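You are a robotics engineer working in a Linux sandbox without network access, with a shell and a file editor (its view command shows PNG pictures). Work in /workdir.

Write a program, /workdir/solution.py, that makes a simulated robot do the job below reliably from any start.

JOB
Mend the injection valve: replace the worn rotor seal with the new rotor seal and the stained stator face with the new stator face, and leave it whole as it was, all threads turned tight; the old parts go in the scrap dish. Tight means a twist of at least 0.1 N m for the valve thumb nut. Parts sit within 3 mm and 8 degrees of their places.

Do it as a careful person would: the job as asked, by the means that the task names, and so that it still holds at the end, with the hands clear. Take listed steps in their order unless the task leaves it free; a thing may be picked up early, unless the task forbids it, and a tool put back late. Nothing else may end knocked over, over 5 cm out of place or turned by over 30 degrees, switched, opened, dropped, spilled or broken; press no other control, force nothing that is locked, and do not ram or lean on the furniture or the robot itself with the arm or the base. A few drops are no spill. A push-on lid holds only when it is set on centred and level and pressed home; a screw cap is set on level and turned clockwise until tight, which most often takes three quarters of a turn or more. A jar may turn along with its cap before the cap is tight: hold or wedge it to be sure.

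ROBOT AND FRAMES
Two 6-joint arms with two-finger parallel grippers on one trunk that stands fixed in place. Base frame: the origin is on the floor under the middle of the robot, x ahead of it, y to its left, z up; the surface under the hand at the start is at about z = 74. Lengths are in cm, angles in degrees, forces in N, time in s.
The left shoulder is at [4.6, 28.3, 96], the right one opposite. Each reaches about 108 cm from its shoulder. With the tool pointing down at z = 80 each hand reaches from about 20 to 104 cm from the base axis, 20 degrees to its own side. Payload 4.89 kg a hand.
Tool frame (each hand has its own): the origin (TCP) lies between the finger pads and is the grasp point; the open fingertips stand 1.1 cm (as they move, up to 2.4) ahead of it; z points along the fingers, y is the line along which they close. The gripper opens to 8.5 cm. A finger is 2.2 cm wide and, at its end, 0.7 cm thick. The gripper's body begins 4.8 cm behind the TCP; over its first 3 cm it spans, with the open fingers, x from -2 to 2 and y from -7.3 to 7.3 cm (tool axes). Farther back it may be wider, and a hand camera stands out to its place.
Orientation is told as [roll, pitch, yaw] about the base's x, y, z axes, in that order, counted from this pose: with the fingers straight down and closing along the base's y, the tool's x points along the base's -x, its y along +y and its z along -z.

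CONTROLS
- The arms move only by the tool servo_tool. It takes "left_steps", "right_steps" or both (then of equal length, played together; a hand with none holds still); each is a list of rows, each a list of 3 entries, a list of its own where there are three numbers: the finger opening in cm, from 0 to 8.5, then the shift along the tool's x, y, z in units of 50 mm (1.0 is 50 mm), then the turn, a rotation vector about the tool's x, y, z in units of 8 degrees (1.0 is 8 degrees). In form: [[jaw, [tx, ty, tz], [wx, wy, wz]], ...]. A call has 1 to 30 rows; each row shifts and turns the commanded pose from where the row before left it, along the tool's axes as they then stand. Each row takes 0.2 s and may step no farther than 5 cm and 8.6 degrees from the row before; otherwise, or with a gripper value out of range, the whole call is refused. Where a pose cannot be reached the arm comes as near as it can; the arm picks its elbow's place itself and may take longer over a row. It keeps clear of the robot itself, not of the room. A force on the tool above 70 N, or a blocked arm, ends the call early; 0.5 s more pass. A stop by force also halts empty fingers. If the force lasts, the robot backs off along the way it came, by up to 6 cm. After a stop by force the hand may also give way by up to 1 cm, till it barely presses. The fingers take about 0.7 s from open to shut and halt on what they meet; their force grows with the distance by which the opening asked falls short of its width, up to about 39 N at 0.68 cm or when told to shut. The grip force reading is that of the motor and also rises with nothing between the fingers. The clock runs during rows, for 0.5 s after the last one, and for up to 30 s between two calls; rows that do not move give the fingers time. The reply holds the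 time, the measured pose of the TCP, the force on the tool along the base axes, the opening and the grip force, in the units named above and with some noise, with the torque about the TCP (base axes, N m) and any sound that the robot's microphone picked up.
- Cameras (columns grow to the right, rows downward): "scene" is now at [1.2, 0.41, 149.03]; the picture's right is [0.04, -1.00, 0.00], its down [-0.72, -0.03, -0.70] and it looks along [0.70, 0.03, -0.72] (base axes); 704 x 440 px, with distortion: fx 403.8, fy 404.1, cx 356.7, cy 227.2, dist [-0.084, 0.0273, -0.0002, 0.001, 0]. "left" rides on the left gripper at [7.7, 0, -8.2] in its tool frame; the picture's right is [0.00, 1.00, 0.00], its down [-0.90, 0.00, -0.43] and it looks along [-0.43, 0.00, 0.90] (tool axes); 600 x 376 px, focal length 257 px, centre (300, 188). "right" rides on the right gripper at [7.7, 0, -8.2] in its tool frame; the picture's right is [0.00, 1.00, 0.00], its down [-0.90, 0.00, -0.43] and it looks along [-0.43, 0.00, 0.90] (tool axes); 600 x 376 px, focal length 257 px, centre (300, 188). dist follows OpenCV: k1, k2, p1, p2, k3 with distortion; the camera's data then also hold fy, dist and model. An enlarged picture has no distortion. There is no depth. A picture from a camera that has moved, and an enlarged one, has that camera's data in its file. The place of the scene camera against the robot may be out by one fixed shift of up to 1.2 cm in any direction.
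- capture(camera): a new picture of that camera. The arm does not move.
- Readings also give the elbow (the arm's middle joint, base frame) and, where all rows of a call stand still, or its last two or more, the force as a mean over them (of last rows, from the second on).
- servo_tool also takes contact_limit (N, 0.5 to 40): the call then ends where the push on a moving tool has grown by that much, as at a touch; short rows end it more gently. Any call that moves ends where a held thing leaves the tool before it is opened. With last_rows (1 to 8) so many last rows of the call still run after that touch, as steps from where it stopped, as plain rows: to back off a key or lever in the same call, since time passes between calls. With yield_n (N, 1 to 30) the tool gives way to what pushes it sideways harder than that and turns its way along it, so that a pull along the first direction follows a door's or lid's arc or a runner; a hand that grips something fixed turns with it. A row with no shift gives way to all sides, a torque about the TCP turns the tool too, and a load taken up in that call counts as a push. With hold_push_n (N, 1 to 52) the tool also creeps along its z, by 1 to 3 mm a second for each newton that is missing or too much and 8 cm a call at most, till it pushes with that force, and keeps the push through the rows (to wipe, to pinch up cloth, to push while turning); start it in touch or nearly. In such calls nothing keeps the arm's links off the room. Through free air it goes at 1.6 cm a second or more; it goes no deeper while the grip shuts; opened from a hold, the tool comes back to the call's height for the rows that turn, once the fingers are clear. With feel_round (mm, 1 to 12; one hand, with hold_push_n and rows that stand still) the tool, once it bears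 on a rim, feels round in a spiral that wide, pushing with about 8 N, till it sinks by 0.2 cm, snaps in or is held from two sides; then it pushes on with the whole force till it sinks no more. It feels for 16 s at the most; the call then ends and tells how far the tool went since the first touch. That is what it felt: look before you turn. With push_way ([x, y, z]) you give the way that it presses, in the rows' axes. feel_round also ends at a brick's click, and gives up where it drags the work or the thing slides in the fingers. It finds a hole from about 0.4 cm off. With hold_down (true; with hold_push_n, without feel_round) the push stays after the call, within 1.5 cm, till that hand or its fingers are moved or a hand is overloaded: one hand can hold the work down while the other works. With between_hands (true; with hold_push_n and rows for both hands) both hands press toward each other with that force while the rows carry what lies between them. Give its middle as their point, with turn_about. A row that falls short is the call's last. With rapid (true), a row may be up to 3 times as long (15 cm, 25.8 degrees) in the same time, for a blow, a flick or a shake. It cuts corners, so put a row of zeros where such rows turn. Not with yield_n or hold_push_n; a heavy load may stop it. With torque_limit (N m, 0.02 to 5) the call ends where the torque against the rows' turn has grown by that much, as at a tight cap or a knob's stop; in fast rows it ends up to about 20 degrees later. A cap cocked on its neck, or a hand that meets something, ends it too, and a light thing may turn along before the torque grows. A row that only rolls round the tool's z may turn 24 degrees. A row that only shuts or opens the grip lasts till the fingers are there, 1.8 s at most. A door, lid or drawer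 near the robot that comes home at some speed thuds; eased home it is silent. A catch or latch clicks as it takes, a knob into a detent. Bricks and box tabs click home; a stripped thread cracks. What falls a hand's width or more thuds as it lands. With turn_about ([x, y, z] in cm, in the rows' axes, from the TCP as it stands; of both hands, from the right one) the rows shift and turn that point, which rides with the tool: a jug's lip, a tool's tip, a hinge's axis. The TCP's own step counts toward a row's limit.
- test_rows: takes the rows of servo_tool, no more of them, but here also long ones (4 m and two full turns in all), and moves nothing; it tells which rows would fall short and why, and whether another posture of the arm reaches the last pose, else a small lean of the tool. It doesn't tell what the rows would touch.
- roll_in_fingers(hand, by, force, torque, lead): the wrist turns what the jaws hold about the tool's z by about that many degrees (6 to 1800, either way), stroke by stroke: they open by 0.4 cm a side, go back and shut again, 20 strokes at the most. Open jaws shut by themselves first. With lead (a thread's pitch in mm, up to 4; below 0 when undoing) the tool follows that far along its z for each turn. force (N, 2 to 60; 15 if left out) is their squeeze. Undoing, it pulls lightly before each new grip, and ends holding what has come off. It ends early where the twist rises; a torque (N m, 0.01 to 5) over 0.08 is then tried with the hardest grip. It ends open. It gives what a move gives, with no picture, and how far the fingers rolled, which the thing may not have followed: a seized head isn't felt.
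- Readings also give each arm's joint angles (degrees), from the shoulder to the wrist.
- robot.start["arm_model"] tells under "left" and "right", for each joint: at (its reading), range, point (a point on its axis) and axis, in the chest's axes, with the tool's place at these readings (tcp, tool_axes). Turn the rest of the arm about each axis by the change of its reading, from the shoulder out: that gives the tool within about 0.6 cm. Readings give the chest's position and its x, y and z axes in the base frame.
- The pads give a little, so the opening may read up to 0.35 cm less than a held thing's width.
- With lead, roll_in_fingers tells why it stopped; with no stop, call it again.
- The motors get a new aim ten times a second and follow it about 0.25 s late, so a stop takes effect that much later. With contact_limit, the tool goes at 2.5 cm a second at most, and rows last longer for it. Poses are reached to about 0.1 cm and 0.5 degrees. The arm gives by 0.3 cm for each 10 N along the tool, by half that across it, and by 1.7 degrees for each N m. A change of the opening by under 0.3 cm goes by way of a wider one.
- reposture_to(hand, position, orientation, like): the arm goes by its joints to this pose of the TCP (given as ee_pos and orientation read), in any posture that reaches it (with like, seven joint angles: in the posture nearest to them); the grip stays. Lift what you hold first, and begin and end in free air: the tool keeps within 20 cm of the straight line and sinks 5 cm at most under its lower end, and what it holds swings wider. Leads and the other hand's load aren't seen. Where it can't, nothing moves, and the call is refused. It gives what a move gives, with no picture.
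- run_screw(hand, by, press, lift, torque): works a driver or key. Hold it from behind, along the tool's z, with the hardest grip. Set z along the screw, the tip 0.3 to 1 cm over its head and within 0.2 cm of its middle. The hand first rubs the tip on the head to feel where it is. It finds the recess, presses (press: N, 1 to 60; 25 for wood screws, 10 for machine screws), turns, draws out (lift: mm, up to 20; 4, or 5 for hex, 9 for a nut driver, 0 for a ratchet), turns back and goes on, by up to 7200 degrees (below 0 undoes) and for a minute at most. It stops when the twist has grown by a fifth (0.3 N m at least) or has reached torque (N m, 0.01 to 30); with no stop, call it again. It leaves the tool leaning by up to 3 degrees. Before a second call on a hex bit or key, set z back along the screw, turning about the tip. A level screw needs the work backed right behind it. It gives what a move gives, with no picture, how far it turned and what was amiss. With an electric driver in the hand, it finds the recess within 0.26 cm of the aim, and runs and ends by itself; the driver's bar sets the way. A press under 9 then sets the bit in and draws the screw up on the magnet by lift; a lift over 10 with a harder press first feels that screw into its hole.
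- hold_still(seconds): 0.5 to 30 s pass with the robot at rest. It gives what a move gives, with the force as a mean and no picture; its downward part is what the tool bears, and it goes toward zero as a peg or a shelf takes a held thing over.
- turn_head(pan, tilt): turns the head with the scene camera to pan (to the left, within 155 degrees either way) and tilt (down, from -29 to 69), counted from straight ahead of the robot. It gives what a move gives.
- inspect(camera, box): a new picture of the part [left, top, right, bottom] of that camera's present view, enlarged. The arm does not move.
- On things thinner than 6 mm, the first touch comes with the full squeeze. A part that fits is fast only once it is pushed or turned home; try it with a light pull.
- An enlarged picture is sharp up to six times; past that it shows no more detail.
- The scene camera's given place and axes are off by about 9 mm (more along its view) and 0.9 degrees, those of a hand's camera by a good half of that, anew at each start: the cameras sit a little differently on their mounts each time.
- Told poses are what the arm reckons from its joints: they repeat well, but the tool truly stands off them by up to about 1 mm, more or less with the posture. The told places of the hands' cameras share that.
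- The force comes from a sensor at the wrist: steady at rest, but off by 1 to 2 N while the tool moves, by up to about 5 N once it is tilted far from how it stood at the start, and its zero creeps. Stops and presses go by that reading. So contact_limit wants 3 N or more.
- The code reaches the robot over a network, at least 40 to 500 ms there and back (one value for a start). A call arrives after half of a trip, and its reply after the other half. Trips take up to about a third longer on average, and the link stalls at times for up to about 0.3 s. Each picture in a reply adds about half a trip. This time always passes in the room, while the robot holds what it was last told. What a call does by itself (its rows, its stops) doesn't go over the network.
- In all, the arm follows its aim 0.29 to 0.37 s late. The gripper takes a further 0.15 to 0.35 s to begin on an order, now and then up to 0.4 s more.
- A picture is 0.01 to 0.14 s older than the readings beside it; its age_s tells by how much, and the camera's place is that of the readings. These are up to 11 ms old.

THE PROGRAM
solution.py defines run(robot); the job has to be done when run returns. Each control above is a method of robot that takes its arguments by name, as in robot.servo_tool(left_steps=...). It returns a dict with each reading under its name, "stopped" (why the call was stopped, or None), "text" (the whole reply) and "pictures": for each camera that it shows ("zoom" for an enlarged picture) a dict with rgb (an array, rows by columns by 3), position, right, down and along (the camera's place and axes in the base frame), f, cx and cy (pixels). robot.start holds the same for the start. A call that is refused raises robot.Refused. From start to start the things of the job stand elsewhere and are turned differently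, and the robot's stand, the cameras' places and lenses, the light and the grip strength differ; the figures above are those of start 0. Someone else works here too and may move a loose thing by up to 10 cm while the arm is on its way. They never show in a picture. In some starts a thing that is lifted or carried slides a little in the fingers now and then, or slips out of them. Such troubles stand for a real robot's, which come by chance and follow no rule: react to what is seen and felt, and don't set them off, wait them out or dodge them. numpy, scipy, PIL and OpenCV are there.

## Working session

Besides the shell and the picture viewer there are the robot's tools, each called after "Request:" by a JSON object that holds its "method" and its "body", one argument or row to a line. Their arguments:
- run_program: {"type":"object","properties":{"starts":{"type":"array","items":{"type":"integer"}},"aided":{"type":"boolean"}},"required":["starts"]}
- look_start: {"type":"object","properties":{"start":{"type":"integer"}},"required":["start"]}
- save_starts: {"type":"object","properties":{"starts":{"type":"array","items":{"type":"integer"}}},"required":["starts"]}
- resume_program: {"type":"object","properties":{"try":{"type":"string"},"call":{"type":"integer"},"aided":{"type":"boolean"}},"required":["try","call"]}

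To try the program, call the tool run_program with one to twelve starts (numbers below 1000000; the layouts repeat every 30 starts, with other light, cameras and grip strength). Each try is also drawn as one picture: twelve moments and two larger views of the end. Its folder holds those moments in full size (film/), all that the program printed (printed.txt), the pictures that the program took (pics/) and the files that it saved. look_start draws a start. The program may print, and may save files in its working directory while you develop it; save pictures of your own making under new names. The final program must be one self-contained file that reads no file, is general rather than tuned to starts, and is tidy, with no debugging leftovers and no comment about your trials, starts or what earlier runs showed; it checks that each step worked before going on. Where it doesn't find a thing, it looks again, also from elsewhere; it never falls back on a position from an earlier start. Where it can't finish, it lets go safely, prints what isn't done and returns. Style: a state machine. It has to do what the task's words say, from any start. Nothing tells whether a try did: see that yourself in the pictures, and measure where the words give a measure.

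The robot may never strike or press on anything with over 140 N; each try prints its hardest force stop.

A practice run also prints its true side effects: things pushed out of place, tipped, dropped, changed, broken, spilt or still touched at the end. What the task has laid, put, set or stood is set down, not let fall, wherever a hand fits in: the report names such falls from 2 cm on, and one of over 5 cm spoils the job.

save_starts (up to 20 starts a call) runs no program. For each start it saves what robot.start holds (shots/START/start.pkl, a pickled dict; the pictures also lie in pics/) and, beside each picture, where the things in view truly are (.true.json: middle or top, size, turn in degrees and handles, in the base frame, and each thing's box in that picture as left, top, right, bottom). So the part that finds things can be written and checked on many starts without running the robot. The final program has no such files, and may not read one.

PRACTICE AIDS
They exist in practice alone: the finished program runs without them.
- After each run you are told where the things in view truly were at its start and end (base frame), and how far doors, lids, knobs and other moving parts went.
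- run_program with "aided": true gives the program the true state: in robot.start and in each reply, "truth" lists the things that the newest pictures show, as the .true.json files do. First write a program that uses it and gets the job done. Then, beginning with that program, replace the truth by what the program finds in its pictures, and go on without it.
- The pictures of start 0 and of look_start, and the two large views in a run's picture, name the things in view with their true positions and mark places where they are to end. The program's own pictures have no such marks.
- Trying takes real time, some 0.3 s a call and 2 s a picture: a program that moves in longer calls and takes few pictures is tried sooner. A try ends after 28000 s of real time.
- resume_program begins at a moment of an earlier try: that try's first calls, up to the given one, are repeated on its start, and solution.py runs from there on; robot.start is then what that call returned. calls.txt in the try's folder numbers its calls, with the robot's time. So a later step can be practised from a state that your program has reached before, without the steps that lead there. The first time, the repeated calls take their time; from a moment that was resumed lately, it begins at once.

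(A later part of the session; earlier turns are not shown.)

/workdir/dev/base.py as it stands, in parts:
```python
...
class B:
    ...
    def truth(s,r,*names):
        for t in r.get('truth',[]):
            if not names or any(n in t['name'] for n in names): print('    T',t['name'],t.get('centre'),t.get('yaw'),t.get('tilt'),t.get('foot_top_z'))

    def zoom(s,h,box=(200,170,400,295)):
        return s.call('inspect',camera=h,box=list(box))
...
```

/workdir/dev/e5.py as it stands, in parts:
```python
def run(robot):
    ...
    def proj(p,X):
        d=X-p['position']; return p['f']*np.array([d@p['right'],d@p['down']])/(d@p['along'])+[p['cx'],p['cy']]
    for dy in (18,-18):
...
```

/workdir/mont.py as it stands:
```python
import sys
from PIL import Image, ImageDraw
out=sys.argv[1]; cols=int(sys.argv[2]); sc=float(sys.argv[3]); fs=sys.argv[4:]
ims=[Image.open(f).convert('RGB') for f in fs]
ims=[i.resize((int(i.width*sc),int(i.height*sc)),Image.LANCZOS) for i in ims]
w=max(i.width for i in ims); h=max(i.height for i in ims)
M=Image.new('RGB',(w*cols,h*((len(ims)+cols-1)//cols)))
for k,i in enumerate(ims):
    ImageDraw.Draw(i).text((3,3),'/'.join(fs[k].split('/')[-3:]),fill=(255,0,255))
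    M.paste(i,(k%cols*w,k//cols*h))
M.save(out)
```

Request:
{"method": "run_program", "body": {
  "starts": [1,4,7,8,10,12],
  "aided": true
}}

```text
start 1: the program ran to its end; ended at 52 s after 36 calls; force stops 0; side effects: none; picture: runs/007_start1/film.png
truly, at the start (base frame, cm): new rotor seal middle [73.0, 19.1, 75.2], turned -35.0 degrees; new stator face middle [64.0, 28.5, 75.6], turned -43.0 degrees; valve stator middle [71.5, 5.0, 84.5], turned -90.0 degrees; valve thumb nut middle [71.5, 7.1, 86.4], turned -90.0 degrees; valve thumb nut middle [71.5, 2.9, 86.4], turned -90.0 degrees; stained stator face middle [71.5, 5.0, 82.6], turned -90.0 degrees; scrap dish top [76.0, -14.5, 75.0], turned -90.0 degrees; valve body middle [71.5, 5.0, 80.7], turned -90.0 degrees; scrap dish middle [76.0, -14.5, 75.8], turned -90.0 degrees; valve kit tray middle [68.5, 5.0, 74.5], turned -90.0 degrees
truly, at the end (base frame, cm): new rotor seal middle [73.0, 19.1, 75.2], turned -35.0 degrees; new stator face middle [64.0, 28.5, 75.6], turned -43.0 degrees; valve stator middle [71.5, 5.0, 84.5], turned -90.0 degrees; valve thumb nut middle [71.5, 7.1, 86.4], turned -90.0 degrees; valve thumb nut middle [71.5, 2.9, 86.4], turned -90.0 degrees; stained stator face middle [71.5, 5.0, 82.6], turned -90.0 degrees; scrap dish top [76.0, -14.5, 75.0], turned -90.0 degrees
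go [ 69.5  19.  100. ] t 7.3 (2.4) [69.56, 18.97, 99.94] [0.0, 0.0, 0.0] F [-0.2, 0.2, 0.1] M [-0.05, -0.03, 0.0] w 8.5 0.0  
go [68.5  8.  96. ] t 9.0 (1.1) [68.44, 8.0, 96.01] [0.1, 0.0, 0.0] F [0.0, 0.3, 0.1] M [-0.06, 0.01, 0.0] w 8.5 0.1  
go [71.5  5.  91. ] t 10.6 (0.7) [71.46, 5.0, 91.0] [0.0, 0.1, 0.0] F [-0.2, 0.0, 0.1] M [-0.01, -0.02, 0.0] w 8.5 0.0  
go [71.5  5.  91. ] t 13.9 (2.1) [71.46, 5.02, 91.01] [0.1, 0.0, 90.1] F [0.2, 0.1, -0.1] M [-0.01, 0.04, 0.01] w 8.5 0.0  
go [71.5  5.  91. ] t 16.6 (1.8) [71.56, 5.14, 91.01] [0.2, 0.0, 156.3] F [0.1, -0.2, -0.1] M [0.02, 0.01, -0.01] w 8.5 0.0  ['left hand out of reach, approached as far as the arm can: row 9 (row 9: joint 6 at its end (1 is at the shoulder); short by 0.1 cm and 4.0 degrees)']
go [71.5  5.  91. ] t 21.4 (3.2) [71.49, 4.97, 91.02] [-0.2, -0.3, -0.1] F [0.1, 0.0, 0.3] M [-0.01, 0.01, -0.01] w 8.5 0.2  
go [73.  19.1 91. ] t 23.2 (1.5) [72.93, 19.08, 91.0] [-0.3, 0.2, 0.0] F [-0.1, -0.4, 0.0] M [0.06, -0.03, 0.0] w 8.5 0.0  
go [64.  28.5 91. ] t 25.2 (1.1) [63.85, 28.49, 91.02] [0.1, 0.0, 0.0] F [0.3, 0.1, 0.2] M [0.01, 0.04, 0.0] w 8.5 0.0  
go [ 42  45 103] t 28.2 (1.9) [41.91, 44.85, 103.07] [0.1, 0.0, 0.0] F [0.4, -0.3, 0.0] M [0.04, 0.06, -0.01] w 8.5 0.0  
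go [ 69.5  -9.  100. ] t 32.2 (2.9) [69.46, -8.95, 100.05] [-0.1, 0.1, 0.0] F [-0.3, -0.8, -0.1] M [0.12, -0.04, 0.02] w 8.5 0.0  
go [68.5  2.  96. ] t 34.0 (1.1) [68.56, 2.04, 96.04] [-0.1, 0.0, 0.0] F [0.6, -1.1, 1.0] M [0.16, 0.07, 0.0] w 8.5 0.1  
go [71.5  5.  91. ] t 35.6 (1.0) [71.51, 5.03, 90.96] [-0.1, 0.1, 0.0] F [-0.2, -0.2, 0.7] M [0.03, -0.04, 0.01] w 8.5 0.0  
go [71.5  5.  91. ] t 38.9 (2.2) [71.52, 5.02, 91.01] [-0.1, -0.2, 90.0] F [0.2, 0.1, 0.3] M [-0.01, 0.02, 0.02] w 8.5 0.0  
go [71.5  5.  91. ] t 44.4 (3.0) [71.53, 5.01, 90.99] [0.1, 0.1, -90.3] F [-0.1, -0.4, 0.3] M [0.04, -0.01, 0.02] w 8.5 0.0  
go [71.5  5.  91. ] t 47.7 (1.6) [71.55, 5.03, 90.97] [0.0, 0.0, 0.3] F [0.0, 0.1, 0.4] M [-0.03, -0.01, 0.01] w 8.5 0.1  
go [ 42 -45 103] t 52.4 (2.6) [41.98, -45.04, 103.02] [0.2, 0.0, -0.1] F [1.1, -0.5, 0.3] M [0.06, 0.15, 0.01] w 8.5 0.1

start 4: the program ran to its end; ended at 45 s after 36 calls; force stops 0; side effects: none; picture: runs/007_start4/film.png
truly, at the start (base frame, cm): new rotor seal middle [73.4, 26.9, 75.2], turned 45.0 degrees; new stator face middle [72.1, 34.3, 75.6], turned -163.0 degrees; valve stator middle [81.5, 5.0, 84.5], turned -90.0 degrees; valve thumb nut middle [81.5, 7.1, 86.4], turned -90.0 degrees; valve thumb nut middle [81.5, 2.9, 86.4], turned -90.0 degrees; stained stator face middle [81.5, 5.0, 82.6], turned -90.0 degrees; scrap dish top [86.0, -14.5, 75.0], turned -90.0 degrees
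truly, at the end (base frame, cm): new rotor seal middle [73.4, 26.9, 75.2], turned 45.0 degrees; new stator face middle [72.1, 34.3, 75.6], turned -163.0 degrees; valve stator middle [81.5, 5.0, 84.5], turned -90.0 degrees; valve thumb nut middle [81.5, 7.1, 86.4], turned -90.0 degrees; valve thumb nut middle [81.5, 2.9, 86.4], turned -90.0 degrees; stained stator face middle [81.5, 5.0, 82.6], turned -90.0 degrees; scrap dish top [86.0, -14.5, 75.0], turned -90.0 degrees; valve body middle [81.5, 5.0, 80.7], turned -90.0 degrees; valve kit tray middle [78.5, 5.0, 74.5], turned -90.0 degrees; injection valve leaflet middle [106.0, 5.0, 87.3], turned -90.0 degrees; scrap dish middle [86.0, -14.5, 75.8], turned -90.0 degrees
0.01] w 8.53 0.1  
go [78.5  8.  96. ] t 8.5 (0.9) [78.55, 8.0, 95.98] [0.1, 0.0, 0.0] F [-0.3, 0.1, 0.6] M [-0.01, -0.04, -0.01] w 8.53 0.0  
go [81.5  5.  91. ] t 9.8 (0.9) [81.47, 4.95, 91.0] [0.1, 0.1, 0.0] F [-0.1, 0.0, 0.4] M [0.0, 0.0, 0.01] w 8.53 0.1  
go [81.5  5.  91. ] t 13.0 (1.8) [81.45, 4.96, 91.0] [-0.2, 0.1, 90.2] F [-0.6, 0.6, 0.3] M [-0.07, -0.09, -0.01] w 8.53 0.0  
go [81.5  5.  91. ] t 15.7 (1.6) [81.53, 5.1, 91.06] [0.2, 0.5, 158.5] F [-0.5, 0.3, 0.3] M [-0.03, -0.08, 0.01] w 8.53 0.1  ['left hand out of reach, approached as far as the arm can: row 10 (row 10: joint 6 at its end (1 is at the shoulder); short by 0.1 cm and 8.0 degrees)']
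go [81.5  5.  91. ] t 20.4 (2.5) [81.54, 5.07, 91.0] [0.0, 0.5, 0.0] F [-0.4, 0.7, 0.5] M [-0.09, -0.07, 0.01] w 8.53 0.0  
go [73.4 26.9 91. ] t 22.7 (1.5) [73.24, 26.94, 91.0] [-0.1, -0.1, 0.1] F [-0.4, 0.6, 0.6] M [-0.08, -0.08, 0.0] w 8.53 0.1  
go [72.1 34.3 91. ] t 24.1 (0.9) [72.1, 34.23, 91.05] [-0.1, -0.1, 0.1] F [-0.2, 0.3, 0.4] M [-0.02, -0.01, 0.01] w 8.53 0.0  
go [ 42  45 103] t 27.3 (1.9) [41.96, 44.98, 102.94] [0.0, -0.2, 0.1] F [-0.6, -0.1, 0.7] M [0.03, -0.1, -0.01] w 8.53 0.2  
go [ 79.5  -9.  100. ] t 31.5 (2.8) [79.61, -9.25, 100.0] [-0.1, 0.1, 0.1] F [0.1, 0.0, -0.3] M [0.03, 0.01, -0.03] w 8.53 0.0  
go [78.5  2.  96. ] t 33.0 (0.9) [78.63, 1.94, 95.88] [-0.2, 0.2, -0.5] F [0.6, -0.3, 0.4] M [0.06, 0.07, 0.01] w 8.53 0.0  
go [81.5  5.  91. ] t 35.2 (1.1) [81.59, 5.07, 91.21] [0.0, -0.4, 0.0] F [0.7, -0.4, -0.6] M [0.05, 0.1, 0.0] w 8.53 0.1  
go [81.5  5.  91. ] t 38.4 (2.1) [81.41, 4.88, 90.84] [0.1, -0.3, 90.1] F [0.5, 0.2, 0.5] M [-0.03, 0.1, 0.01] w 8.53 0.1  
go [81.5  5.  91. ] t 42.1 (1.9) [81.5, 5.17, 91.03] [0.0, -0.3, -161.1] F [0.7, 0.2, 0.4] M [-0.03, 0.1, -0.01] w 8.53 0.1  ['right hand out of reach, approached as far as the arm can: row 15 (row 15: joint 6 at its end (1 is at the shoulder); short by 0.2 cm and 9.0 degrees)']
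go [81.5  5.  91. ] t 43.1 (0.6) [81.4, 5.25, 91.03] [0.5, -0.4, -161.1] F [0.5, 0.1, 0.7] M [0.0, 0.08, 0.0] w 8.53 0.2  ['right hand out of reach, approached as far as the arm can: row 1 (row 1: joint 6 at its end (1 is at the shoulder); short by 0.1 cm and 8.0 degrees)']
go [ 42 -45 103] t 44.7 (1.2) [81.24, 5.21, 91.0] [0.5, -0.4, -161.1] F [0.6, 0.6, 0.0] M [-0.09, 0.09, 0.0] w 8.53 0.0  ['right hand out of reach, approached as far as the arm can: row 1 (row 1: joint 6 at its end (1 is at the shoulder); short by 2.8 cm and 7.0 degrees)']

start 7: the program ran to its end; ended at 47 s after 36 calls; force stops 0; side effects: none; picture: runs/007_start7/film.png
truly, at the start (base frame, cm): new rotor seal middle [61.2, -10.9, 75.2], turned -173.0 degrees; new stator face middle [72.0, 5.4, 75.6], turned -12.0 degrees; valve stator middle [71.5, -10.0, 84.5], turned -90.0 degrees; valve thumb nut middle [71.5, -7.9, 86.4], turned -90.0 degrees; valve thumb nut middle [71.5, -12.1, 86.4], turned -90.0 degrees; stained stator face middle [71.5, -10.0, 82.6], turned -90.0 degrees; scrap dish top [76.0, -29.5, 75.0], turned -90.0 degrees; scrap dish middle [76.0, -29.5, 75.8], turned -90.0 degrees; valve body middle [71.5, -10.0, 80.7], turned -90.0 degrees; valve kit tray middle [68.5, -10.0, 74.5], turned -90.0 degrees
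truly, at the end (base frame, cm): new rotor seal middle [61.2, -10.9, 75.2], turned -173.0 degrees; new stator face middle [72.0, 5.4, 75.6], turned -12.0 degrees; valve stator middle [71.5, -10.0, 84.5], turned -90.0 degrees; valve thumb nut middle [71.5, -7.9, 86.4], turned -90.0 degrees; valve thumb nut middle [71.5, -12.1, 86.4], turned -90.0 degrees; stained stator face middle [71.5, -10.0, 82.6], turned -90.0 degrees; scrap dish top [76.0, -29.5, 75.0], turned -90.0 degrees; valve body middle [71.5, -10.0, 80.7], turned -90.0 degrees; valve kit tray middle [68.5, -10.0, 74.5], turned -90.0 degrees; injection valve leaflet middle [96.2, -11.6, 87.3], turned -90.0 degrees; scrap dish middle [76.0, -29.5, 75.8], turned -90.0 degrees
.5   4.  100. ] t 7.7 (2.1) [69.52, 3.9, 99.79] [0.4, 0.2, 0.1] F [0.2, 0.7, 0.0] M [-0.1, 0.04, 0.0] w 8.51 0.1  
go [68.5 -7.  96. ] t 9.3 (0.9) [68.51, -7.04, 96.02] [-0.1, -0.1, 0.1] F [0.9, 0.7, 0.2] M [-0.1, 0.1, 0.02] w 8.51 0.2  
go [ 71.5 -10.   91. ] t 10.9 (0.7) [71.49, -9.99, 90.97] [-0.2, -0.1, 0.1] F [0.1, 0.3, 0.2] M [-0.04, 0.01, 0.01] w 8.51 0.0  
go [ 71.5 -10.   91. ] t 14.1 (1.5) [71.54, -10.02, 91.02] [0.1, 0.1, 89.6] F [0.8, 0.9, -0.3] M [-0.12, 0.11, 0.03] w 8.51 0.0  
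go [ 71.5 -10.   91. ] t 19.6 (2.9) [71.51, -10.04, 91.04] [-0.1, 0.1, -89.9] F [0.1, -0.2, 0.0] M [0.05, 0.02, 0.01] w 8.51 0.1  
go [ 71.5 -10.   91. ] t 22.8 (1.6) [71.5, -9.96, 90.99] [0.0, 0.1, 0.1] F [-0.1, -0.3, 0.7] M [0.04, -0.03, 0.02] w 8.51 0.0  
go [ 61.2 -10.9  91. ] t 24.3 (0.8) [61.24, -10.9, 90.97] [0.2, -0.3, -0.1] F [1.0, -0.4, -0.4] M [0.06, 0.13, 0.04] w 8.51 0.0  
go [72.   5.4 91. ] t 26.6 (1.1) [71.99, 5.41, 91.0] [-0.1, 0.0, -0.1] F [0.9, -0.6, 0.2] M [0.11, 0.11, 0.02] w 8.51 0.0  
go [ 42  45 103] t 31.2 (2.2) [41.91, 44.9, 103.13] [-0.1, -0.2, -0.1] F [0.8, -0.5, -0.1] M [0.09, 0.11, 0.02] w 8.51 0.1  
go [ 69.5 -24.  100. ] t 34.3 (1.8) [69.43, -23.98, 99.95] [-0.1, 0.2, 0.0] F [-0.3, -0.4, 0.3] M [0.04, -0.05, 0.01] w 8.51 0.1  
go [ 68.5 -13.   96. ] t 36.1 (1.3) [68.49, -12.99, 96.02] [-0.1, 0.0, 0.0] F [0.4, 0.0, -0.2] M [0.01, 0.05, 0.02] w 8.51 0.1  
go [ 71.5 -10.   91. ] t 37.8 (0.7) [71.58, -9.94, 91.11] [0.1, -0.2, 0.0] F [0.0, -0.1, 0.3] M [0.03, -0.01, 0.02] w 8.51 0.1  
go [ 71.5 -10.   91. ] t 41.0 (1.7) [71.47, -10.03, 90.98] [0.2, -0.2, 90.1] F [0.1, 0.1, 0.0] M [-0.03, -0.01, 0.02] w 8.51 0.1  
go [ 71.5 -10.   91. ] t 44.6 (2.0) [71.39, -9.9, 90.97] [0.1, -0.1, -169.0] F [0.5, 0.3, -0.1] M [-0.05, 0.07, 0.02] w 8.51 0.1  ['right hand out of reach, approached as far as the arm can: row 14 (row 14: joint 6 at its end (1 is at the shoulder); short by 0.2 cm and 9.0 degrees)']
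go [ 71.5 -10.   91. ] t 45.6 (0.8) [71.41, -9.84, 91.0] [0.1, -0.2, -169.1] F [-0.2, 0.5, -0.4] M [-0.07, -0.04, 0.01] w 8.51 0.1  ['right hand out of reach, approached as far as the arm can: row 1 (row 1: joint 6 at its end (1 is at the shoulder); short by 0.1 cm and 8.0 degrees)']
go [ 42 -45 103] t 46.5 (0.6) [71.3, -9.83, 90.98] [0.8, 0.1, -169.1] F [0.1, 0.6, 0.1] M [-0.08, 0.02, 0.01] w 8.51 0.0  ['right hand out of reach, approached as far as the arm can: row 1 (row 1: joint 6 at its end (1 is at the shoulder); short by 2.1 cm and 8.0 degrees)']

start 8: the program ran to its end; ended at 65 s after 36 calls; force stops 0; side effects: none; picture: runs/007_start8/film.png
truly, at the start (base frame, cm): new rotor seal middle [75.8, -5.5, 75.2], turned 4.0 degrees; new stator face middle [57.9, 19.7, 75.6], turned 57.0 degrees; valve stator middle [66.5, -5.0, 84.5], turned -90.0 degrees; valve thumb nut middle [66.5, -2.9, 86.4], turned -90.0 degrees; valve thumb nut middle [66.5, -7.1, 86.4], turned -90.0 degrees; stained stator face middle [66.5, -5.0, 82.6], turned -90.0 degrees; scrap dish top [71.0, -24.5, 75.0], turned -90.0 degrees; scrap dish middle [71.0, -24.5, 75.8], turned -90.0 degrees; valve body middle [66.5, -5.0, 80.7], turned -90.0 degrees; valve kit tray middle [63.5, -5.0, 74.5], turned -90.0 degrees
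truly, at the end (base frame, cm): new rotor seal middle [75.8, -5.5, 75.2], turned 4.0 degrees; new stator face middle [57.9, 19.7, 75.6], turned 57.0 degrees; valve stator middle [66.5, -5.0, 84.5], turned -90.0 degrees; valve thumb nut middle [66.5, -2.9, 86.4], turned -90.0 degrees; valve thumb nut middle [66.5, -7.1, 86.4], turned -90.0 degrees; stained stator face middle [66.5, -5.0, 82.6], turned -90.0 degrees; scrap dish top [71.0, -24.5, 75.0], turned -90.0 degrees
go [ 64.5   9.  100. ] t 8.7 (2.5) [64.51, 8.99, 99.79] [0.1, 0.1, 0.0] F [-0.4, -0.1, -0.2] M [0.0, -0.06, -0.02] w 8.52 0.0  
go [63.5 -2.  96. ] t 11.0 (1.0) [63.5, -1.93, 96.03] [0.2, 0.1, 0.0] F [-0.1, 0.5, 0.4] M [-0.08, -0.02, -0.02] w 8.52 0.0  
go [66.5 -5.  91. ] t 13.7 (1.1) [66.48, -4.97, 91.04] [0.1, 0.1, 0.0] F [-0.1, 0.2, 0.1] M [-0.04, -0.01, 0.0] w 8.52 0.1  
go [66.5 -5.  91. ] t 17.6 (2.4) [66.49, -4.99, 91.04] [-0.1, 0.2, 89.9] F [0.2, 0.0, 0.0] M [-0.01, 0.03, -0.01] w 8.52 0.0  
go [66.5 -5.  91. ] t 23.8 (4.0) [66.48, -5.01, 91.03] [-0.2, -0.2, -90.0] F [-0.3, -0.1, -0.1] M [0.01, -0.04, -0.01] w 8.52 0.1  
go [66.5 -5.  91. ] t 27.7 (2.4) [66.5, -5.02, 91.05] [0.0, -0.2, 0.0] F [0.1, -0.3, -0.2] M [0.04, 0.02, -0.01] w 8.52 0.1  
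go [75.8 -5.5 91. ] t 29.6 (1.3) [75.7, -5.42, 90.95] [0.0, -0.1, -0.1] F [-0.3, -0.2, 0.1] M [0.03, -0.05, -0.01] w 8.52 0.0  
go [57.9 19.7 91. ] t 33.9 (2.1) [57.85, 19.56, 91.17] [0.2, 0.0, 0.4] F [-0.4, -0.9, -0.2] M [0.13, -0.06, -0.01] w 8.52 0.1  
go [ 42  45 103] t 38.1 (2.7) [42.07, 45.04, 102.94] [-0.2, -0.3, -0.2] F [0.0, -0.3, -0.3] M [0.05, -0.02, -0.01] w 8.52 0.1  
go [ 64.5 -19.  100. ] t 41.7 (2.1) [64.51, -19.0, 100.01] [0.0, 0.2, 0.0] F [-0.4, 0.1, 0.2] M [-0.02, -0.07, 0.0] w 8.52 0.0  
go [63.5 -8.  96. ] t 44.1 (1.1) [63.49, -7.98, 96.12] [0.1, -0.3, 0.0] F [0.5, 0.0, -0.1] M [0.02, 0.04, 0.01] w 8.52 0.0  
go [66.5 -5.  91. ] t 46.9 (0.9) [66.51, -5.02, 90.96] [0.3, 0.2, 0.0] F [-0.3, 0.3, 0.1] M [-0.03, -0.07, -0.01] w 8.52 0.1  
go [66.5 -5.  91. ] t 50.8 (1.9) [66.52, -5.03, 90.94] [0.1, 0.2, 89.9] F [0.0, 0.5, -0.1] M [-0.07, -0.01, 0.0] w 8.52 0.1  
go [66.5 -5.  91. ] t 56.9 (3.1) [66.53, -5.02, 90.93] [0.0, -0.1, -89.9] F [-0.3, 0.5, 0.0] M [-0.07, -0.04, -0.01] w 8.52 0.1  
go [66.5 -5.  91. ] t 60.8 (1.9) [66.52, -5.0, 91.01] [0.1, -0.1, -0.1] F [0.1, 0.7, -0.4] M [-0.12, 0.0, 0.0] w 8.52 0.1  
go [ 42 -45 103] t 65.3 (2.5) [41.97, -44.98, 103.1] [0.1, 0.0, -0.1] F [0.1, 0.8, -0.1] M [-0.11, 0.02, -0.01] w 8.52 0.1

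start 10: the program ran to its end; ended at 50 s after 36 calls; force stops 0; side effects: none; picture: runs/007_start10/film.png
truly, at the start (base frame, cm): new rotor seal middle [64.4, 17.4, 75.2], turned -11.0 degrees; new stator face middle [79.9, 25.5, 75.6], turned 103.0 degrees; valve stator middle [81.5, 5.0, 84.5], turned -90.0 degrees; valve thumb nut middle [81.5, 7.1, 86.4], turned -90.0 degrees; valve thumb nut middle [81.5, 2.9, 86.4], turned -90.0 degrees; stained stator face middle [81.5, 5.0, 82.6], turned -90.0 degrees; scrap dish top [86.0, -14.5, 75.0], turned -90.0 degrees; valve body middle [81.5, 5.0, 80.7], turned -90.0 degrees; valve kit tray middle [78.5, 5.0, 74.5], turned -90.0 degrees; scrap dish middle [86.0, -14.5, 75.8], turned -90.0 degrees
truly, at the end (base frame, cm): new rotor seal middle [64.4, 17.4, 75.2], turned -11.0 degrees; new stator face middle [79.9, 25.5, 75.6], turned 103.0 degrees; valve stator middle [81.5, 5.0, 84.5], turned -90.0 degrees; valve thumb nut middle [81.5, 7.1, 86.4], turned -90.0 degrees; valve thumb nut middle [81.5, 2.9, 86.4], turned -90.0 degrees; stained stator face middle [81.5, 5.0, 82.6], turned -90.0 degrees; scrap dish top [86.0, -14.5, 75.0], turned -90.0 degrees; valve body middle [81.5, 5.0, 80.7], turned -90.0 degrees; valve kit tray middle [78.5, 5.0, 74.5], turned -90.0 degrees; scrap dish middle [86.0, -14.5, 75.8], turned -90.0 degrees; injection valve leaflet middle [106.6, 2.0, 87.3], turned -91.0 degrees
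go [ 79.5  19.  100. ] t 7.8 (2.3) [79.52, 19.03, 99.95] [0.1, 0.1, 0.0] F [-0.1, -0.1, -0.3] M [-0.01, 0.0, 0.01] w 8.51 0.1  
go [78.5  8.  96. ] t 9.5 (0.8) [78.55, 8.02, 96.03] [0.1, 0.0, 0.0] F [-0.3, -0.2, 0.1] M [0.02, -0.01, -0.01] w 8.51 0.1  
go [81.5  5.  91. ] t 11.3 (0.7) [81.49, 5.0, 91.01] [0.1, 0.1, 0.0] F [0.1, 0.0, 0.2] M [-0.03, 0.03, 0.01] w 8.51 0.1  
go [81.5  5.  91. ] t 14.6 (1.6) [81.49, 5.0, 91.0] [-0.2, 0.2, 89.9] F [-0.2, 0.0, 0.0] M [0.0, -0.02, 0.02] w 8.51 0.1  
go [81.5  5.  91. ] t 20.2 (2.7) [81.49, 4.99, 90.93] [0.0, -0.2, -89.9] F [0.3, 0.1, -0.1] M [-0.01, 0.04, -0.01] w 8.51 0.1  
go [81.5  5.  91. ] t 23.5 (1.6) [81.51, 4.95, 91.13] [0.0, 0.0, 0.0] F [0.1, -0.4, -0.3] M [0.04, 0.03, 0.01] w 8.51 0.1  
go [64.4 17.4 91. ] t 25.9 (1.2) [64.4, 17.51, 91.0] [-0.1, -0.2, -0.2] F [0.3, -0.3, 0.1] M [0.04, 0.04, 0.0] w 8.51 0.2  
go [79.9 25.5 91. ] t 28.2 (1.0) [79.87, 25.46, 90.99] [-0.1, 0.3, 0.3] F [-0.1, -0.2, 0.0] M [0.01, -0.03, -0.01] w 8.51 0.0  
go [ 42  45 103] t 32.4 (2.3) [42.0, 44.98, 103.01] [0.2, -0.3, 0.3] F [0.2, -0.2, 0.0] M [0.04, 0.03, 0.01] w 8.51 0.1  
go [ 79.5  -9.  100. ] t 36.7 (2.5) [79.47, -9.12, 99.99] [0.0, 0.1, 0.0] F [-0.7, 0.6, 0.5] M [-0.1, -0.12, 0.01] w 8.51 0.1  
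go [78.5  2.  96. ] t 38.4 (0.8) [78.56, 1.97, 95.99] [-0.1, 0.0, 0.0] F [-0.4, 0.2, 0.4] M [-0.04, -0.09, 0.03] w 8.51 0.0  
go [81.5  5.  91. ] t 40.3 (0.8) [81.43, 5.06, 90.96] [0.0, 0.0, 0.0] F [-0.3, -0.4, 0.5] M [0.01, -0.09, 0.02] w 8.51 0.0  
go [81.5  5.  91. ] t 43.7 (1.8) [81.56, 4.93, 91.02] [0.1, -0.2, 90.0] F [-0.7, -0.4, 0.3] M [0.02, -0.1, 0.01] w 8.51 0.2  
go [81.5  5.  91. ] t 47.6 (2.1) [81.56, 5.1, 91.01] [0.2, 0.0, -161.4] F [-0.6, -0.1, 0.9] M [-0.01, -0.11, 0.0] w 8.51 0.0  ['right hand out of reach, approached as far as the arm can: row 15 (row 15: joint 6 at its end (1 is at the shoulder); short by 0.2 cm and 9.0 degrees)']
go [81.5  5.  91. ] t 48.8 (0.7) [81.56, 5.09, 91.01] [0.2, 0.0, -161.4] F [-0.8, 0.1, 0.7] M [-0.04, -0.13, 0.0] w 8.51 0.1  ['right hand out of reach, approached as far as the arm can: row 1 (row 1: joint 6 at its end (1 is at the shoulder); short by 0.1 cm and 8.0 degrees)']
go [ 42 -45 103] t 49.8 (1.1) [81.31, 5.08, 91.08] [0.8, 0.3, -161.4] F [-0.3, 0.1, 0.4] M [-0.03, -0.07, 0.0] w 8.51 0.1  ['right hand out of reach, approached as far as the arm can: row 1 (row 1: joint 6 at its end (1 is at the shoulder); short by 2.8 cm and 7.0 degrees)']

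start 12: the program ran to its end; ended at 47 s after 36 calls; force stops 0; side effects: none; picture: runs/007_start12/film.png
truly, at the start (base frame, cm): new rotor seal middle [75.3, -2.2, 75.2], turned -115.0 degrees; new stator face middle [53.2, 2.4, 75.6], turned -104.0 degrees; valve stator middle [66.5, -5.0, 84.5], turned -90.0 degrees; valve thumb nut middle [66.5, -2.9, 86.4], turned -90.0 degrees; valve thumb nut middle [66.5, -7.1, 86.4], turned -90.0 degrees; stained stator face middle [66.5, -5.0, 82.6], turned -90.0 degrees; scrap dish top [71.0, -24.5, 75.0], turned -90.0 degrees; scrap dish middle [71.0, -24.5, 75.8], turned -90.0 degrees; valve body middle [66.5, -5.0, 80.7], turned -90.0 degrees; valve kit tray middle [63.5, -5.0, 74.5], turned -90.0 degrees
truly, at the end (base frame, cm): new rotor seal middle [75.3, -2.2, 75.2], turned -115.0 degrees; new stator face middle [53.2, 2.4, 75.6], turned -104.0 degrees; valve stator middle [66.5, -5.0, 84.5], turned -90.0 degrees; valve thumb nut middle [66.5, -2.9, 86.4], turned -90.0 degrees; valve thumb nut middle [66.5, -7.1, 86.4], turned -90.0 degrees; stained stator face middle [66.5, -5.0, 82.6], turned -90.0 degrees; scrap dish top [71.0, -24.5, 75.0], turned -90.0 degrees; valve body middle [66.5, -5.0, 80.7], turned -90.0 degrees; valve kit tray middle [63.5, -5.0, 74.5], turned -90.0 degrees; injection valve leaflet middle [91.0, -5.0, 87.3], turned -90.0 degrees; scrap dish middle [71.0, -24.5, 75.8], turned -90.0 degrees
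[63.5 -2.  96. ] t 9.6 (1.0) [63.46, -2.0, 95.97] [0.1, 0.3, 0.0] F [-0.6, 0.6, 0.0] M [-0.09, -0.08, 0.0] w 8.51 0.1  
go [66.5 -5.  91. ] t 11.3 (0.9) [66.51, -5.05, 91.05] [0.1, -0.1, 0.0] F [0.0, 0.1, 0.3] M [-0.03, -0.01, 0.0] w 8.51 0.2  
go [66.5 -5.  91. ] t 15.4 (2.3) [66.58, -5.14, 90.95] [-0.2, 0.3, 90.0] F [-0.3, 0.2, 0.4] M [-0.03, -0.06, 0.0] w 8.51 0.1  
go [66.5 -5.  91. ] t 17.9 (1.4) [66.59, -4.85, 90.99] [0.2, -0.1, 147.8] F [0.2, 0.1, 0.2] M [-0.03, 0.01, 0.0] w 8.51 0.0  ['left hand out of reach, approached as far as the arm can: row 8 (row 8: joint 6 at its end (1 is at the shoulder); short by 0.2 cm and 5.0 degrees)']
go [66.5 -5.  91. ] t 22.7 (2.9) [66.55, -5.0, 91.0] [-0.3, 0.0, 0.1] F [-0.1, 0.0, 0.4] M [0.01, -0.02, 0.02] w 8.51 0.1  
go [75.3 -2.2 91. ] t 24.3 (1.4) [75.33, -2.2, 90.98] [-0.3, 0.1, 0.1] F [-0.5, -0.2, -0.3] M [0.02, -0.09, -0.01] w 8.51 0.0  
go [53.2  2.4 91. ] t 27.0 (1.8) [53.14, 2.46, 90.93] [0.1, -0.2, 0.1] F [0.6, 0.3, -0.3] M [-0.03, 0.07, -0.01] w 8.51 0.1  
go [ 42  45 103] t 31.3 (2.1) [42.19, 44.99, 103.08] [-0.1, 0.0, -0.4] F [-0.4, -0.7, 0.1] M [0.1, -0.07, 0.0] w 8.51 0.0  
go [ 64.5 -19.  100. ] t 34.4 (2.5) [64.63, -19.06, 99.93] [-0.2, 0.1, 0.1] F [0.2, -0.1, -0.7] M [0.01, 0.02, 0.0] w 8.51 0.1  
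go [63.5 -8.  96. ] t 36.1 (0.9) [63.53, -8.0, 96.08] [0.0, 0.0, -0.3] F [-0.2, -0.3, -0.4] M [0.06, -0.01, 0.0] w 8.51 0.0  
go [66.5 -5.  91. ] t 37.9 (1.0) [66.45, -5.04, 90.98] [0.1, 0.0, 0.0] F [-0.4, 0.2, -0.3] M [-0.03, -0.07, 0.01] w 8.51 0.0  
go [66.5 -5.  91. ] t 41.2 (1.8) [66.52, -5.01, 90.96] [0.1, -0.2, 90.0] F [-0.3, 0.4, -0.7] M [-0.06, -0.05, 0.0] w 8.51 0.0  
go [66.5 -5.  91. ] t 44.9 (2.2) [66.46, -4.91, 90.99] [0.2, 0.1, -163.8] F [-0.1, -0.3, -0.5] M [0.05, -0.01, 0.0] w 8.51 0.1  ['right hand out of reach, approached as far as the arm can: row 14 (row 14: joint 6 at its end (1 is at the shoulder); short by 0.1 cm and 4.0 degrees)']
go [66.5 -5.  91. ] t 46.0 (0.6) [66.43, -4.8, 91.0] [0.2, 0.1, -163.9] F [-0.2, 0.1, -0.4] M [-0.03, -0.03, 0.0] w 8.51 0.0  ['right hand out of reach, approached as far as the arm can: row 1 (row 1: joint 6 at its end (1 is at the shoulder); short by 0.1 cm and 8.0 degrees)']
go [ 42 -45 103] t 46.9 (0.7) [66.34, -4.8, 91.02] [0.7, 0.0, -163.9] F [-0.1, -0.4, -0.8] M [0.06, -0.01, 0.0] w 8.51 0.1  ['right hand out of reach, approached as far as the arm can: row 1 (row 1: joint 6 at its end (1 is at the shoulder); short by 2.2 cm and 8.0 degrees)']
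```

```bash
cd /workdir; ls -d --full-time -l runs/*
```

```text
drwxr-xr-x 4 agent agent 4096 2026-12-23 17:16:30.563738355 +0000 runs/002_start0
drwxr-xr-x 4 agent agent 4096 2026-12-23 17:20:08.543746322 +0000 runs/003_start0
drwxr-xr-x 4 agent agent 4096 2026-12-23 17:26:06.887759419 +0000 runs/004_start0
drwxr-xr-x 4 agent agent 4096 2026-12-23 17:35:16.131779494 +0000 runs/005_start0
drwxr-xr-x 4 agent agent 4096 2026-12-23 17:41:02.687792160 +0000 runs/006_start0
drwxr-xr-x 4 agent agent 4096 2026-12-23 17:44:42.131800181 +0000 runs/007_start1
drwxr-xr-x 4 agent agent 4096 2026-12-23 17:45:14.363801359 +0000 runs/007_start10
drwxr-xr-x 4 agent agent 4096 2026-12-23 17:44:40.607800125 +0000 runs/007_start12
drwxr-xr-x 4 agent agent 4096 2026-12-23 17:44:40.627800126 +0000 runs/007_start4
drwxr-xr-x 4 agent agent 4096 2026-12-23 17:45:10.367801213 +0000 runs/007_start7
drwxr-xr-x 4 agent agent 4096 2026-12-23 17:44:49.919800465 +0000 runs/007_start8
```

```bash
cd /workdir
ls runs/007_start8/pics/*.png | xargs -n1 basename | tr '\n' ' '; python3 - <<'EOF'
import glob,subprocess
fs=[]
for s in (7,8,10,12):
    g=sorted(glob.glob(f'/workdir/runs/007_start{s}/pics/*.png'))
    fs+=[g[4],g[6],g[10]]
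subprocess.run(['python3','mont.py','/tmp/m.png','3','0.9']+fs)
EOF
```

```text
000_left.png 000_right.png 000_scene.png 002_scene.png 003_zoom.png 004_zoom.png 007_left.png 009_left.png 010_zoom.png 013_zoom.png 015_zoom.png 018_zoom.png 022_left.png 023_zoom.png 025_left.png 026_zoom.png 031_right.png 033_right.png 034_zoom.png 037_zoom.png 039_zoom.png 042_zoom.png 
```

View /tmp/m.png

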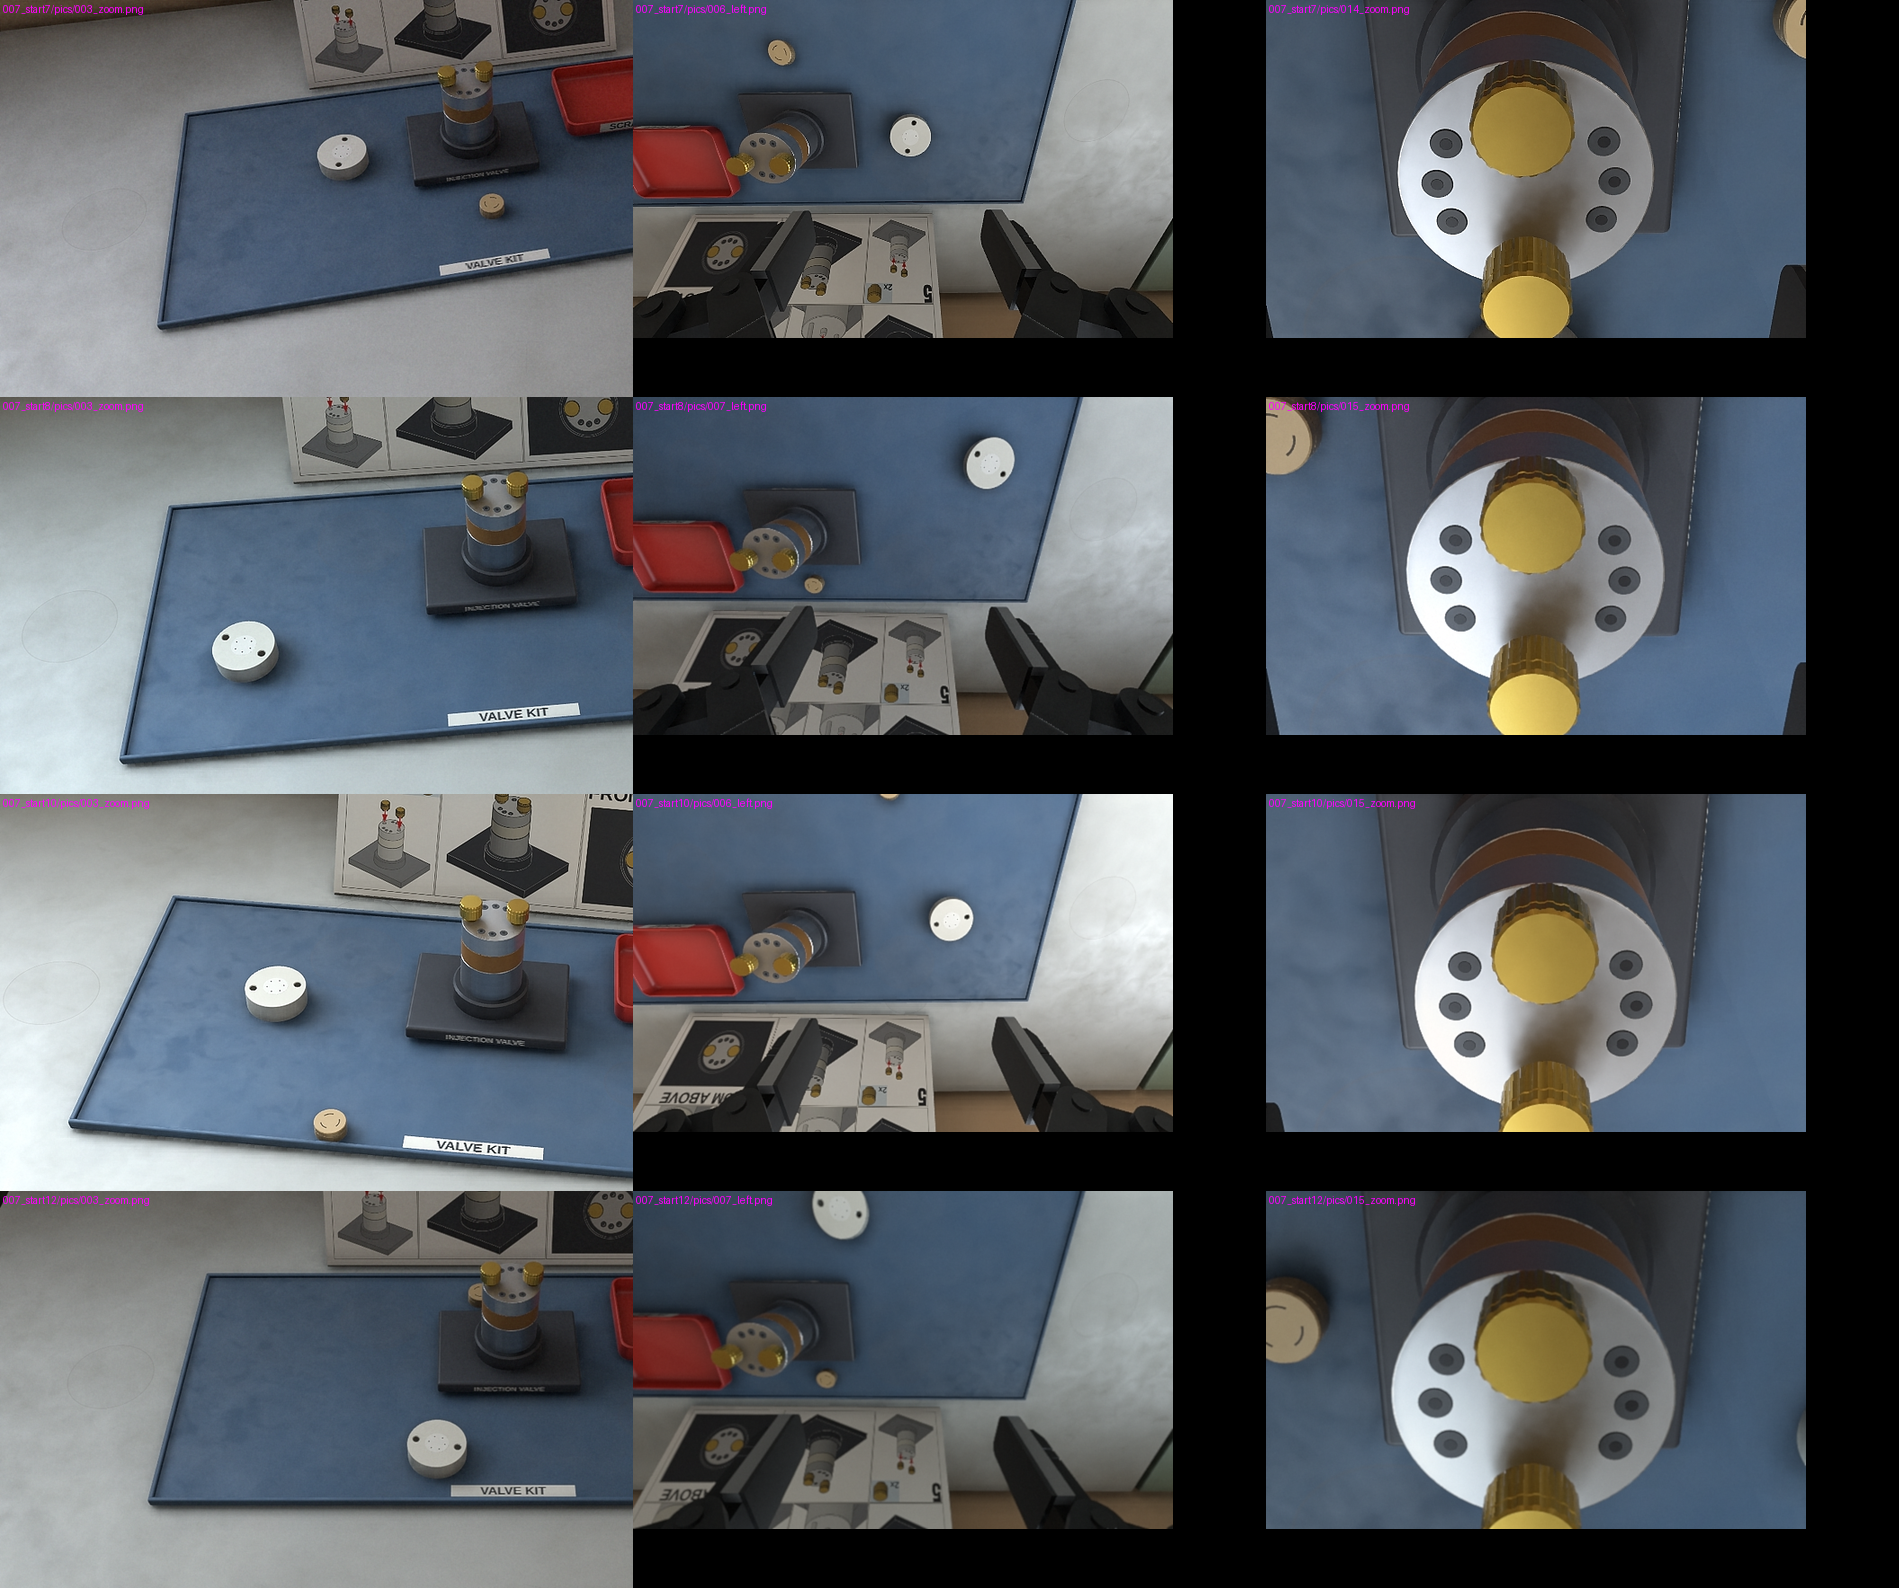

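```bash
cd /workdir; cat > dev/p0.py <<'EOF'
import json, glob, pickle, cv2, numpy as np
from scipy.optimize import least_squares
from scipy.spatial.transform import Rotation as Rot
def load(f):
    d=json.load(open(f.replace('.png','.json'))); d={k:(np.array(v) if isinstance(v,list) else v) for k,v in d.items()}
    d['rgb']=cv2.imread(f)[:,:,::-1].copy(); return d
class V:
    def __init__(s,p,fix=np.zeros(6)):
        s.p=p; s.img=p['rgb'].astype(np.float32); s.set(fix)
    def set(s,fix):
        p=s.p; M=np.array([p['right'],p['down'],p['along']]); s.C=p['position']+fix[:3]@M; s.M=Rot.from_rotvec(fix[3:]).as_matrix()@M
    def proj(s,X):
        d=(X-s.C)@s.M.T; return s.p['f']*d[...,:2]/d[...,2:]+[s.p['cx'],s.p['cy']]
    def hit(s,uv,z):
        n=(uv-[s.p['cx'],s.p['cy']])/s.p['f']; d=np.concatenate([n,np.ones(n.shape[:-1]+(1,))],-1)@s.M
        return s.C+d*((z-s.C[2])/d[...,2:])
    def at(s,X):
        uv=(s.proj(X)-0.5).astype(np.float32); return cv2.remap(s.img,uv[...,0],uv[...,1],cv2.INTER_LINEAR,borderMode=cv2.BORDER_REPLICATE)
    def ortho(s,c,half,res):
        g=np.arange(-half,half+res/2,res); X=np.stack(np.meshgrid(g,g,indexing='xy')+(np.zeros((len(g),)*2),),-1)+c
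        return s.at(X),X
EOF
cat > dev/g1.py <<'EOF'
exec(open('dev/p0.py').read())
def ports(v,c):
    im,X=v.ortho(c,4,0.04); g=np.log(im.min(2)*0+im.mean(2)+10)
    d=cv2.GaussianBlur(g,(0,0),12)-cv2.GaussianBlur(g,(0,0),5)
    ang=np.radians([-30,0,30,150,180,210]); best=None
    for R in (1.9,2.0,2.1):
        S=sum(np.minimum(np.roll(d,(-int(round(R*np.sin(a)/.04)),-int(round(R*np.cos(a)/.04))),(0,1)),.2) for a in ang)
        S[:65]=S[-65:]=0;S[:,:65]=S[:,-65:]=0
        i=np.unravel_index(S.argmax(),S.shape)
        if best is None or S[i]>best[0]: best=(S[i],X[i],R)
    out=[];rs=[]
    for a in ang:
        P=best[1]+best[2]*np.array([np.cos(a),np.sin(a),0]); r=.35
        for w in (.2,.12,.06):
            th=np.linspace(0,2*np.pi,40,endpoint=False); N=np.stack([np.cos(th),np.sin(th),0*th],1); ss=np.linspace(-w,w,41)
            pr=v.at(P+N[:,None]*(r+ss)[None,:,None]).mean(2); gr=np.gradient(cv2.GaussianBlur(pr,(7,1),1.5),axis=1)
            e=r+ss[gr.argmax(1)]
            q=least_squares(lambda x:x[0]+N[:,:2]@x[1:]-e,[r,0,0],loss='cauchy',f_scale=.01); r=q.x[0]; P=P+[q.x[1],q.x[2],0]
        out.append(v.proj(P) if np.median(abs(q.fun))<.008 and .3<r<.45 else [np.nan]*2); rs.append(r)
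    return np.array(out),np.median(rs)
FIX={}
for s in (0,1,4,7,8,10,12):
    if s==0: T={'valve stator':{'centre':[76.5,0,84.5]}}; sets={'left':['runs/003_start0/pics/004_zoom.png','runs/006_start0/pics/093_zoom.png','runs/006_start0/pics/095_zoom.png','runs/006_start0/pics/100_zoom.png']}
    else:
        T=pickle.load(open(f'runs/007_start{s}/truth.pkl','rb')); z=sorted(glob.glob(f'runs/007_start{s}/pics/*zoom.png'))
        sets={'left':z[2:6],'right':z[-4:]}
    c=np.array(T['valve stator']['centre']); c[2]=85.5
    for h,fs in sets.items():
        vs=[V(load(f)) for f in fs]; obs=[ports(v,c) for v in vs]
        def res(x):
            a=np.radians([-x[10],0,x[10],180-x[10],180,180+x[10]])+x[8]; P=np.stack([x[6]+x[9]*np.cos(a),x[7]+x[9]*np.sin(a)],1); o=[]
            for v,(uv,_) in zip(vs,obs):
                v.set(x[:6]); o.append(np.nan_to_num(v.hit(uv,85.5)[:,:2]-P).ravel())
            return np.concatenate(o+[x[:3]*.002,x[3:6]*.1])
        q=least_squares(res,[0]*6+[c[0],c[1],0,2,30],loss='soft_l1',f_scale=.01); x=q.x
        FIX[s,h]=x[:6]
        print(s,h,np.round(x[:3],2),np.round(np.degrees(x[3:6]),2),'err',np.round(x[6:8]-c[:2],3),'yaw %.2f R %.3f a %.2f'%(np.degrees(x[8]),x[9],x[10]),'rms %.4f'%q.fun.std(),sum(np.isfinite(o[0][:,0]).sum() for o in obs),np.round([o[1] for o in obs],3))
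pickle.dump(FIX,open('dev/fix.pkl','wb'))
EOF
python3 dev/g1.py
```

```text
0 left [ 0.02 -0.01  0.  ] [-0.06  0.18  0.09] err [-0.372  0.282] yaw -0.10 R 2.178 a 30.11 rms 0.0001 4 [0.273 0.331 0.299 0.303]
1 left [-0.27  0.24 -0.04] [-0.47 -0.95  0.26] err [0.088 0.051] yaw 0.86 R 2.041 a 29.97 rms 0.0067 16 [0.361 0.365 0.362 0.362]
1 right [ 0.63 -0.49  1.1 ] [ 0.41  1.73 -3.56] err [-0.072  0.123] yaw -3.66 R 1.840 a 29.95 rms 0.0020 13 [0.346 0.359 0.358 0.361]
4 left [-0.01  0.36  0.81] [ 0.49 -0.25  0.13] err [-0.055 -0.047] yaw 0.05 R 2.013 a 29.99 rms 0.0026 12 [0.367 0.374 0.325 0.271]
4 right [-0.02 -0.37 -0.22] [-0.01  0.04  0.79] err [0.027 0.082] yaw 0.42 R 1.966 a 29.99 rms 0.0046 19 [0.326 0.349 0.347 0.349]
7 left [ 0.25  0.23 -0.05] [ 0.06 -0.06 -0.52] err [ 0.029 -0.074] yaw -0.17 R 1.989 a 29.99 rms 0.0034 17 [0.355 0.354 0.308 0.355]
7 right [-0.1   0.1   0.25] [0.14 0.28 0.22] err [ 0.095 -0.034] yaw -0.02 R 1.999 a 29.96 rms 0.0055 15 [0.354 0.361 0.362 0.311]
8 left [ 0.24  0.29 -0.02] [-0.12  0.57 -0.57] err [-0.036 -0.041] yaw -0.88 R 2.011 a 30.01 rms 0.0074 20 [0.354 0.357 0.356 0.36 ]
8 right [-0.23  0.17  1.  ] [ 0.55 -0.25  0.01] err [0.098 0.002] yaw 0.36 R 2.015 a 30.01 rms 0.0004 7 [0.273 0.272 0.279 0.384]
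10 left [-0.09 -0.43  0.31] [ 0.02  0.42 -0.48] err [-0.043  0.036] yaw 0.00 R 1.984 a 30.05 rms 0.0193 14 [0.344 0.368 0.367 0.372]
10 right [-0.41 -0.31 -1.03] [ 0.01 -0.21 -0.29] err [-0.088 -0.063] yaw -0.31 R 2.018 a 30.02 rms 0.0118 19 [0.314 0.343 0.342 0.342]
12 left [-0.09 -0.17  1.33] [-0.02 -0.77  0.25] err [-0.032 -0.094] yaw -0.31 R 2.009 a 29.92 rms 0.0011 9 [0.381 0.271 0.283 0.327]
12 right [-0.37 -0.42 -0.02] [-0.33 -0.6  -0.13] err [ 0.06 -0.09] yaw 0.29 R 2.010 a 29.98 rms 0.0028 13 [0.3   0.36  0.31  0.361]
```

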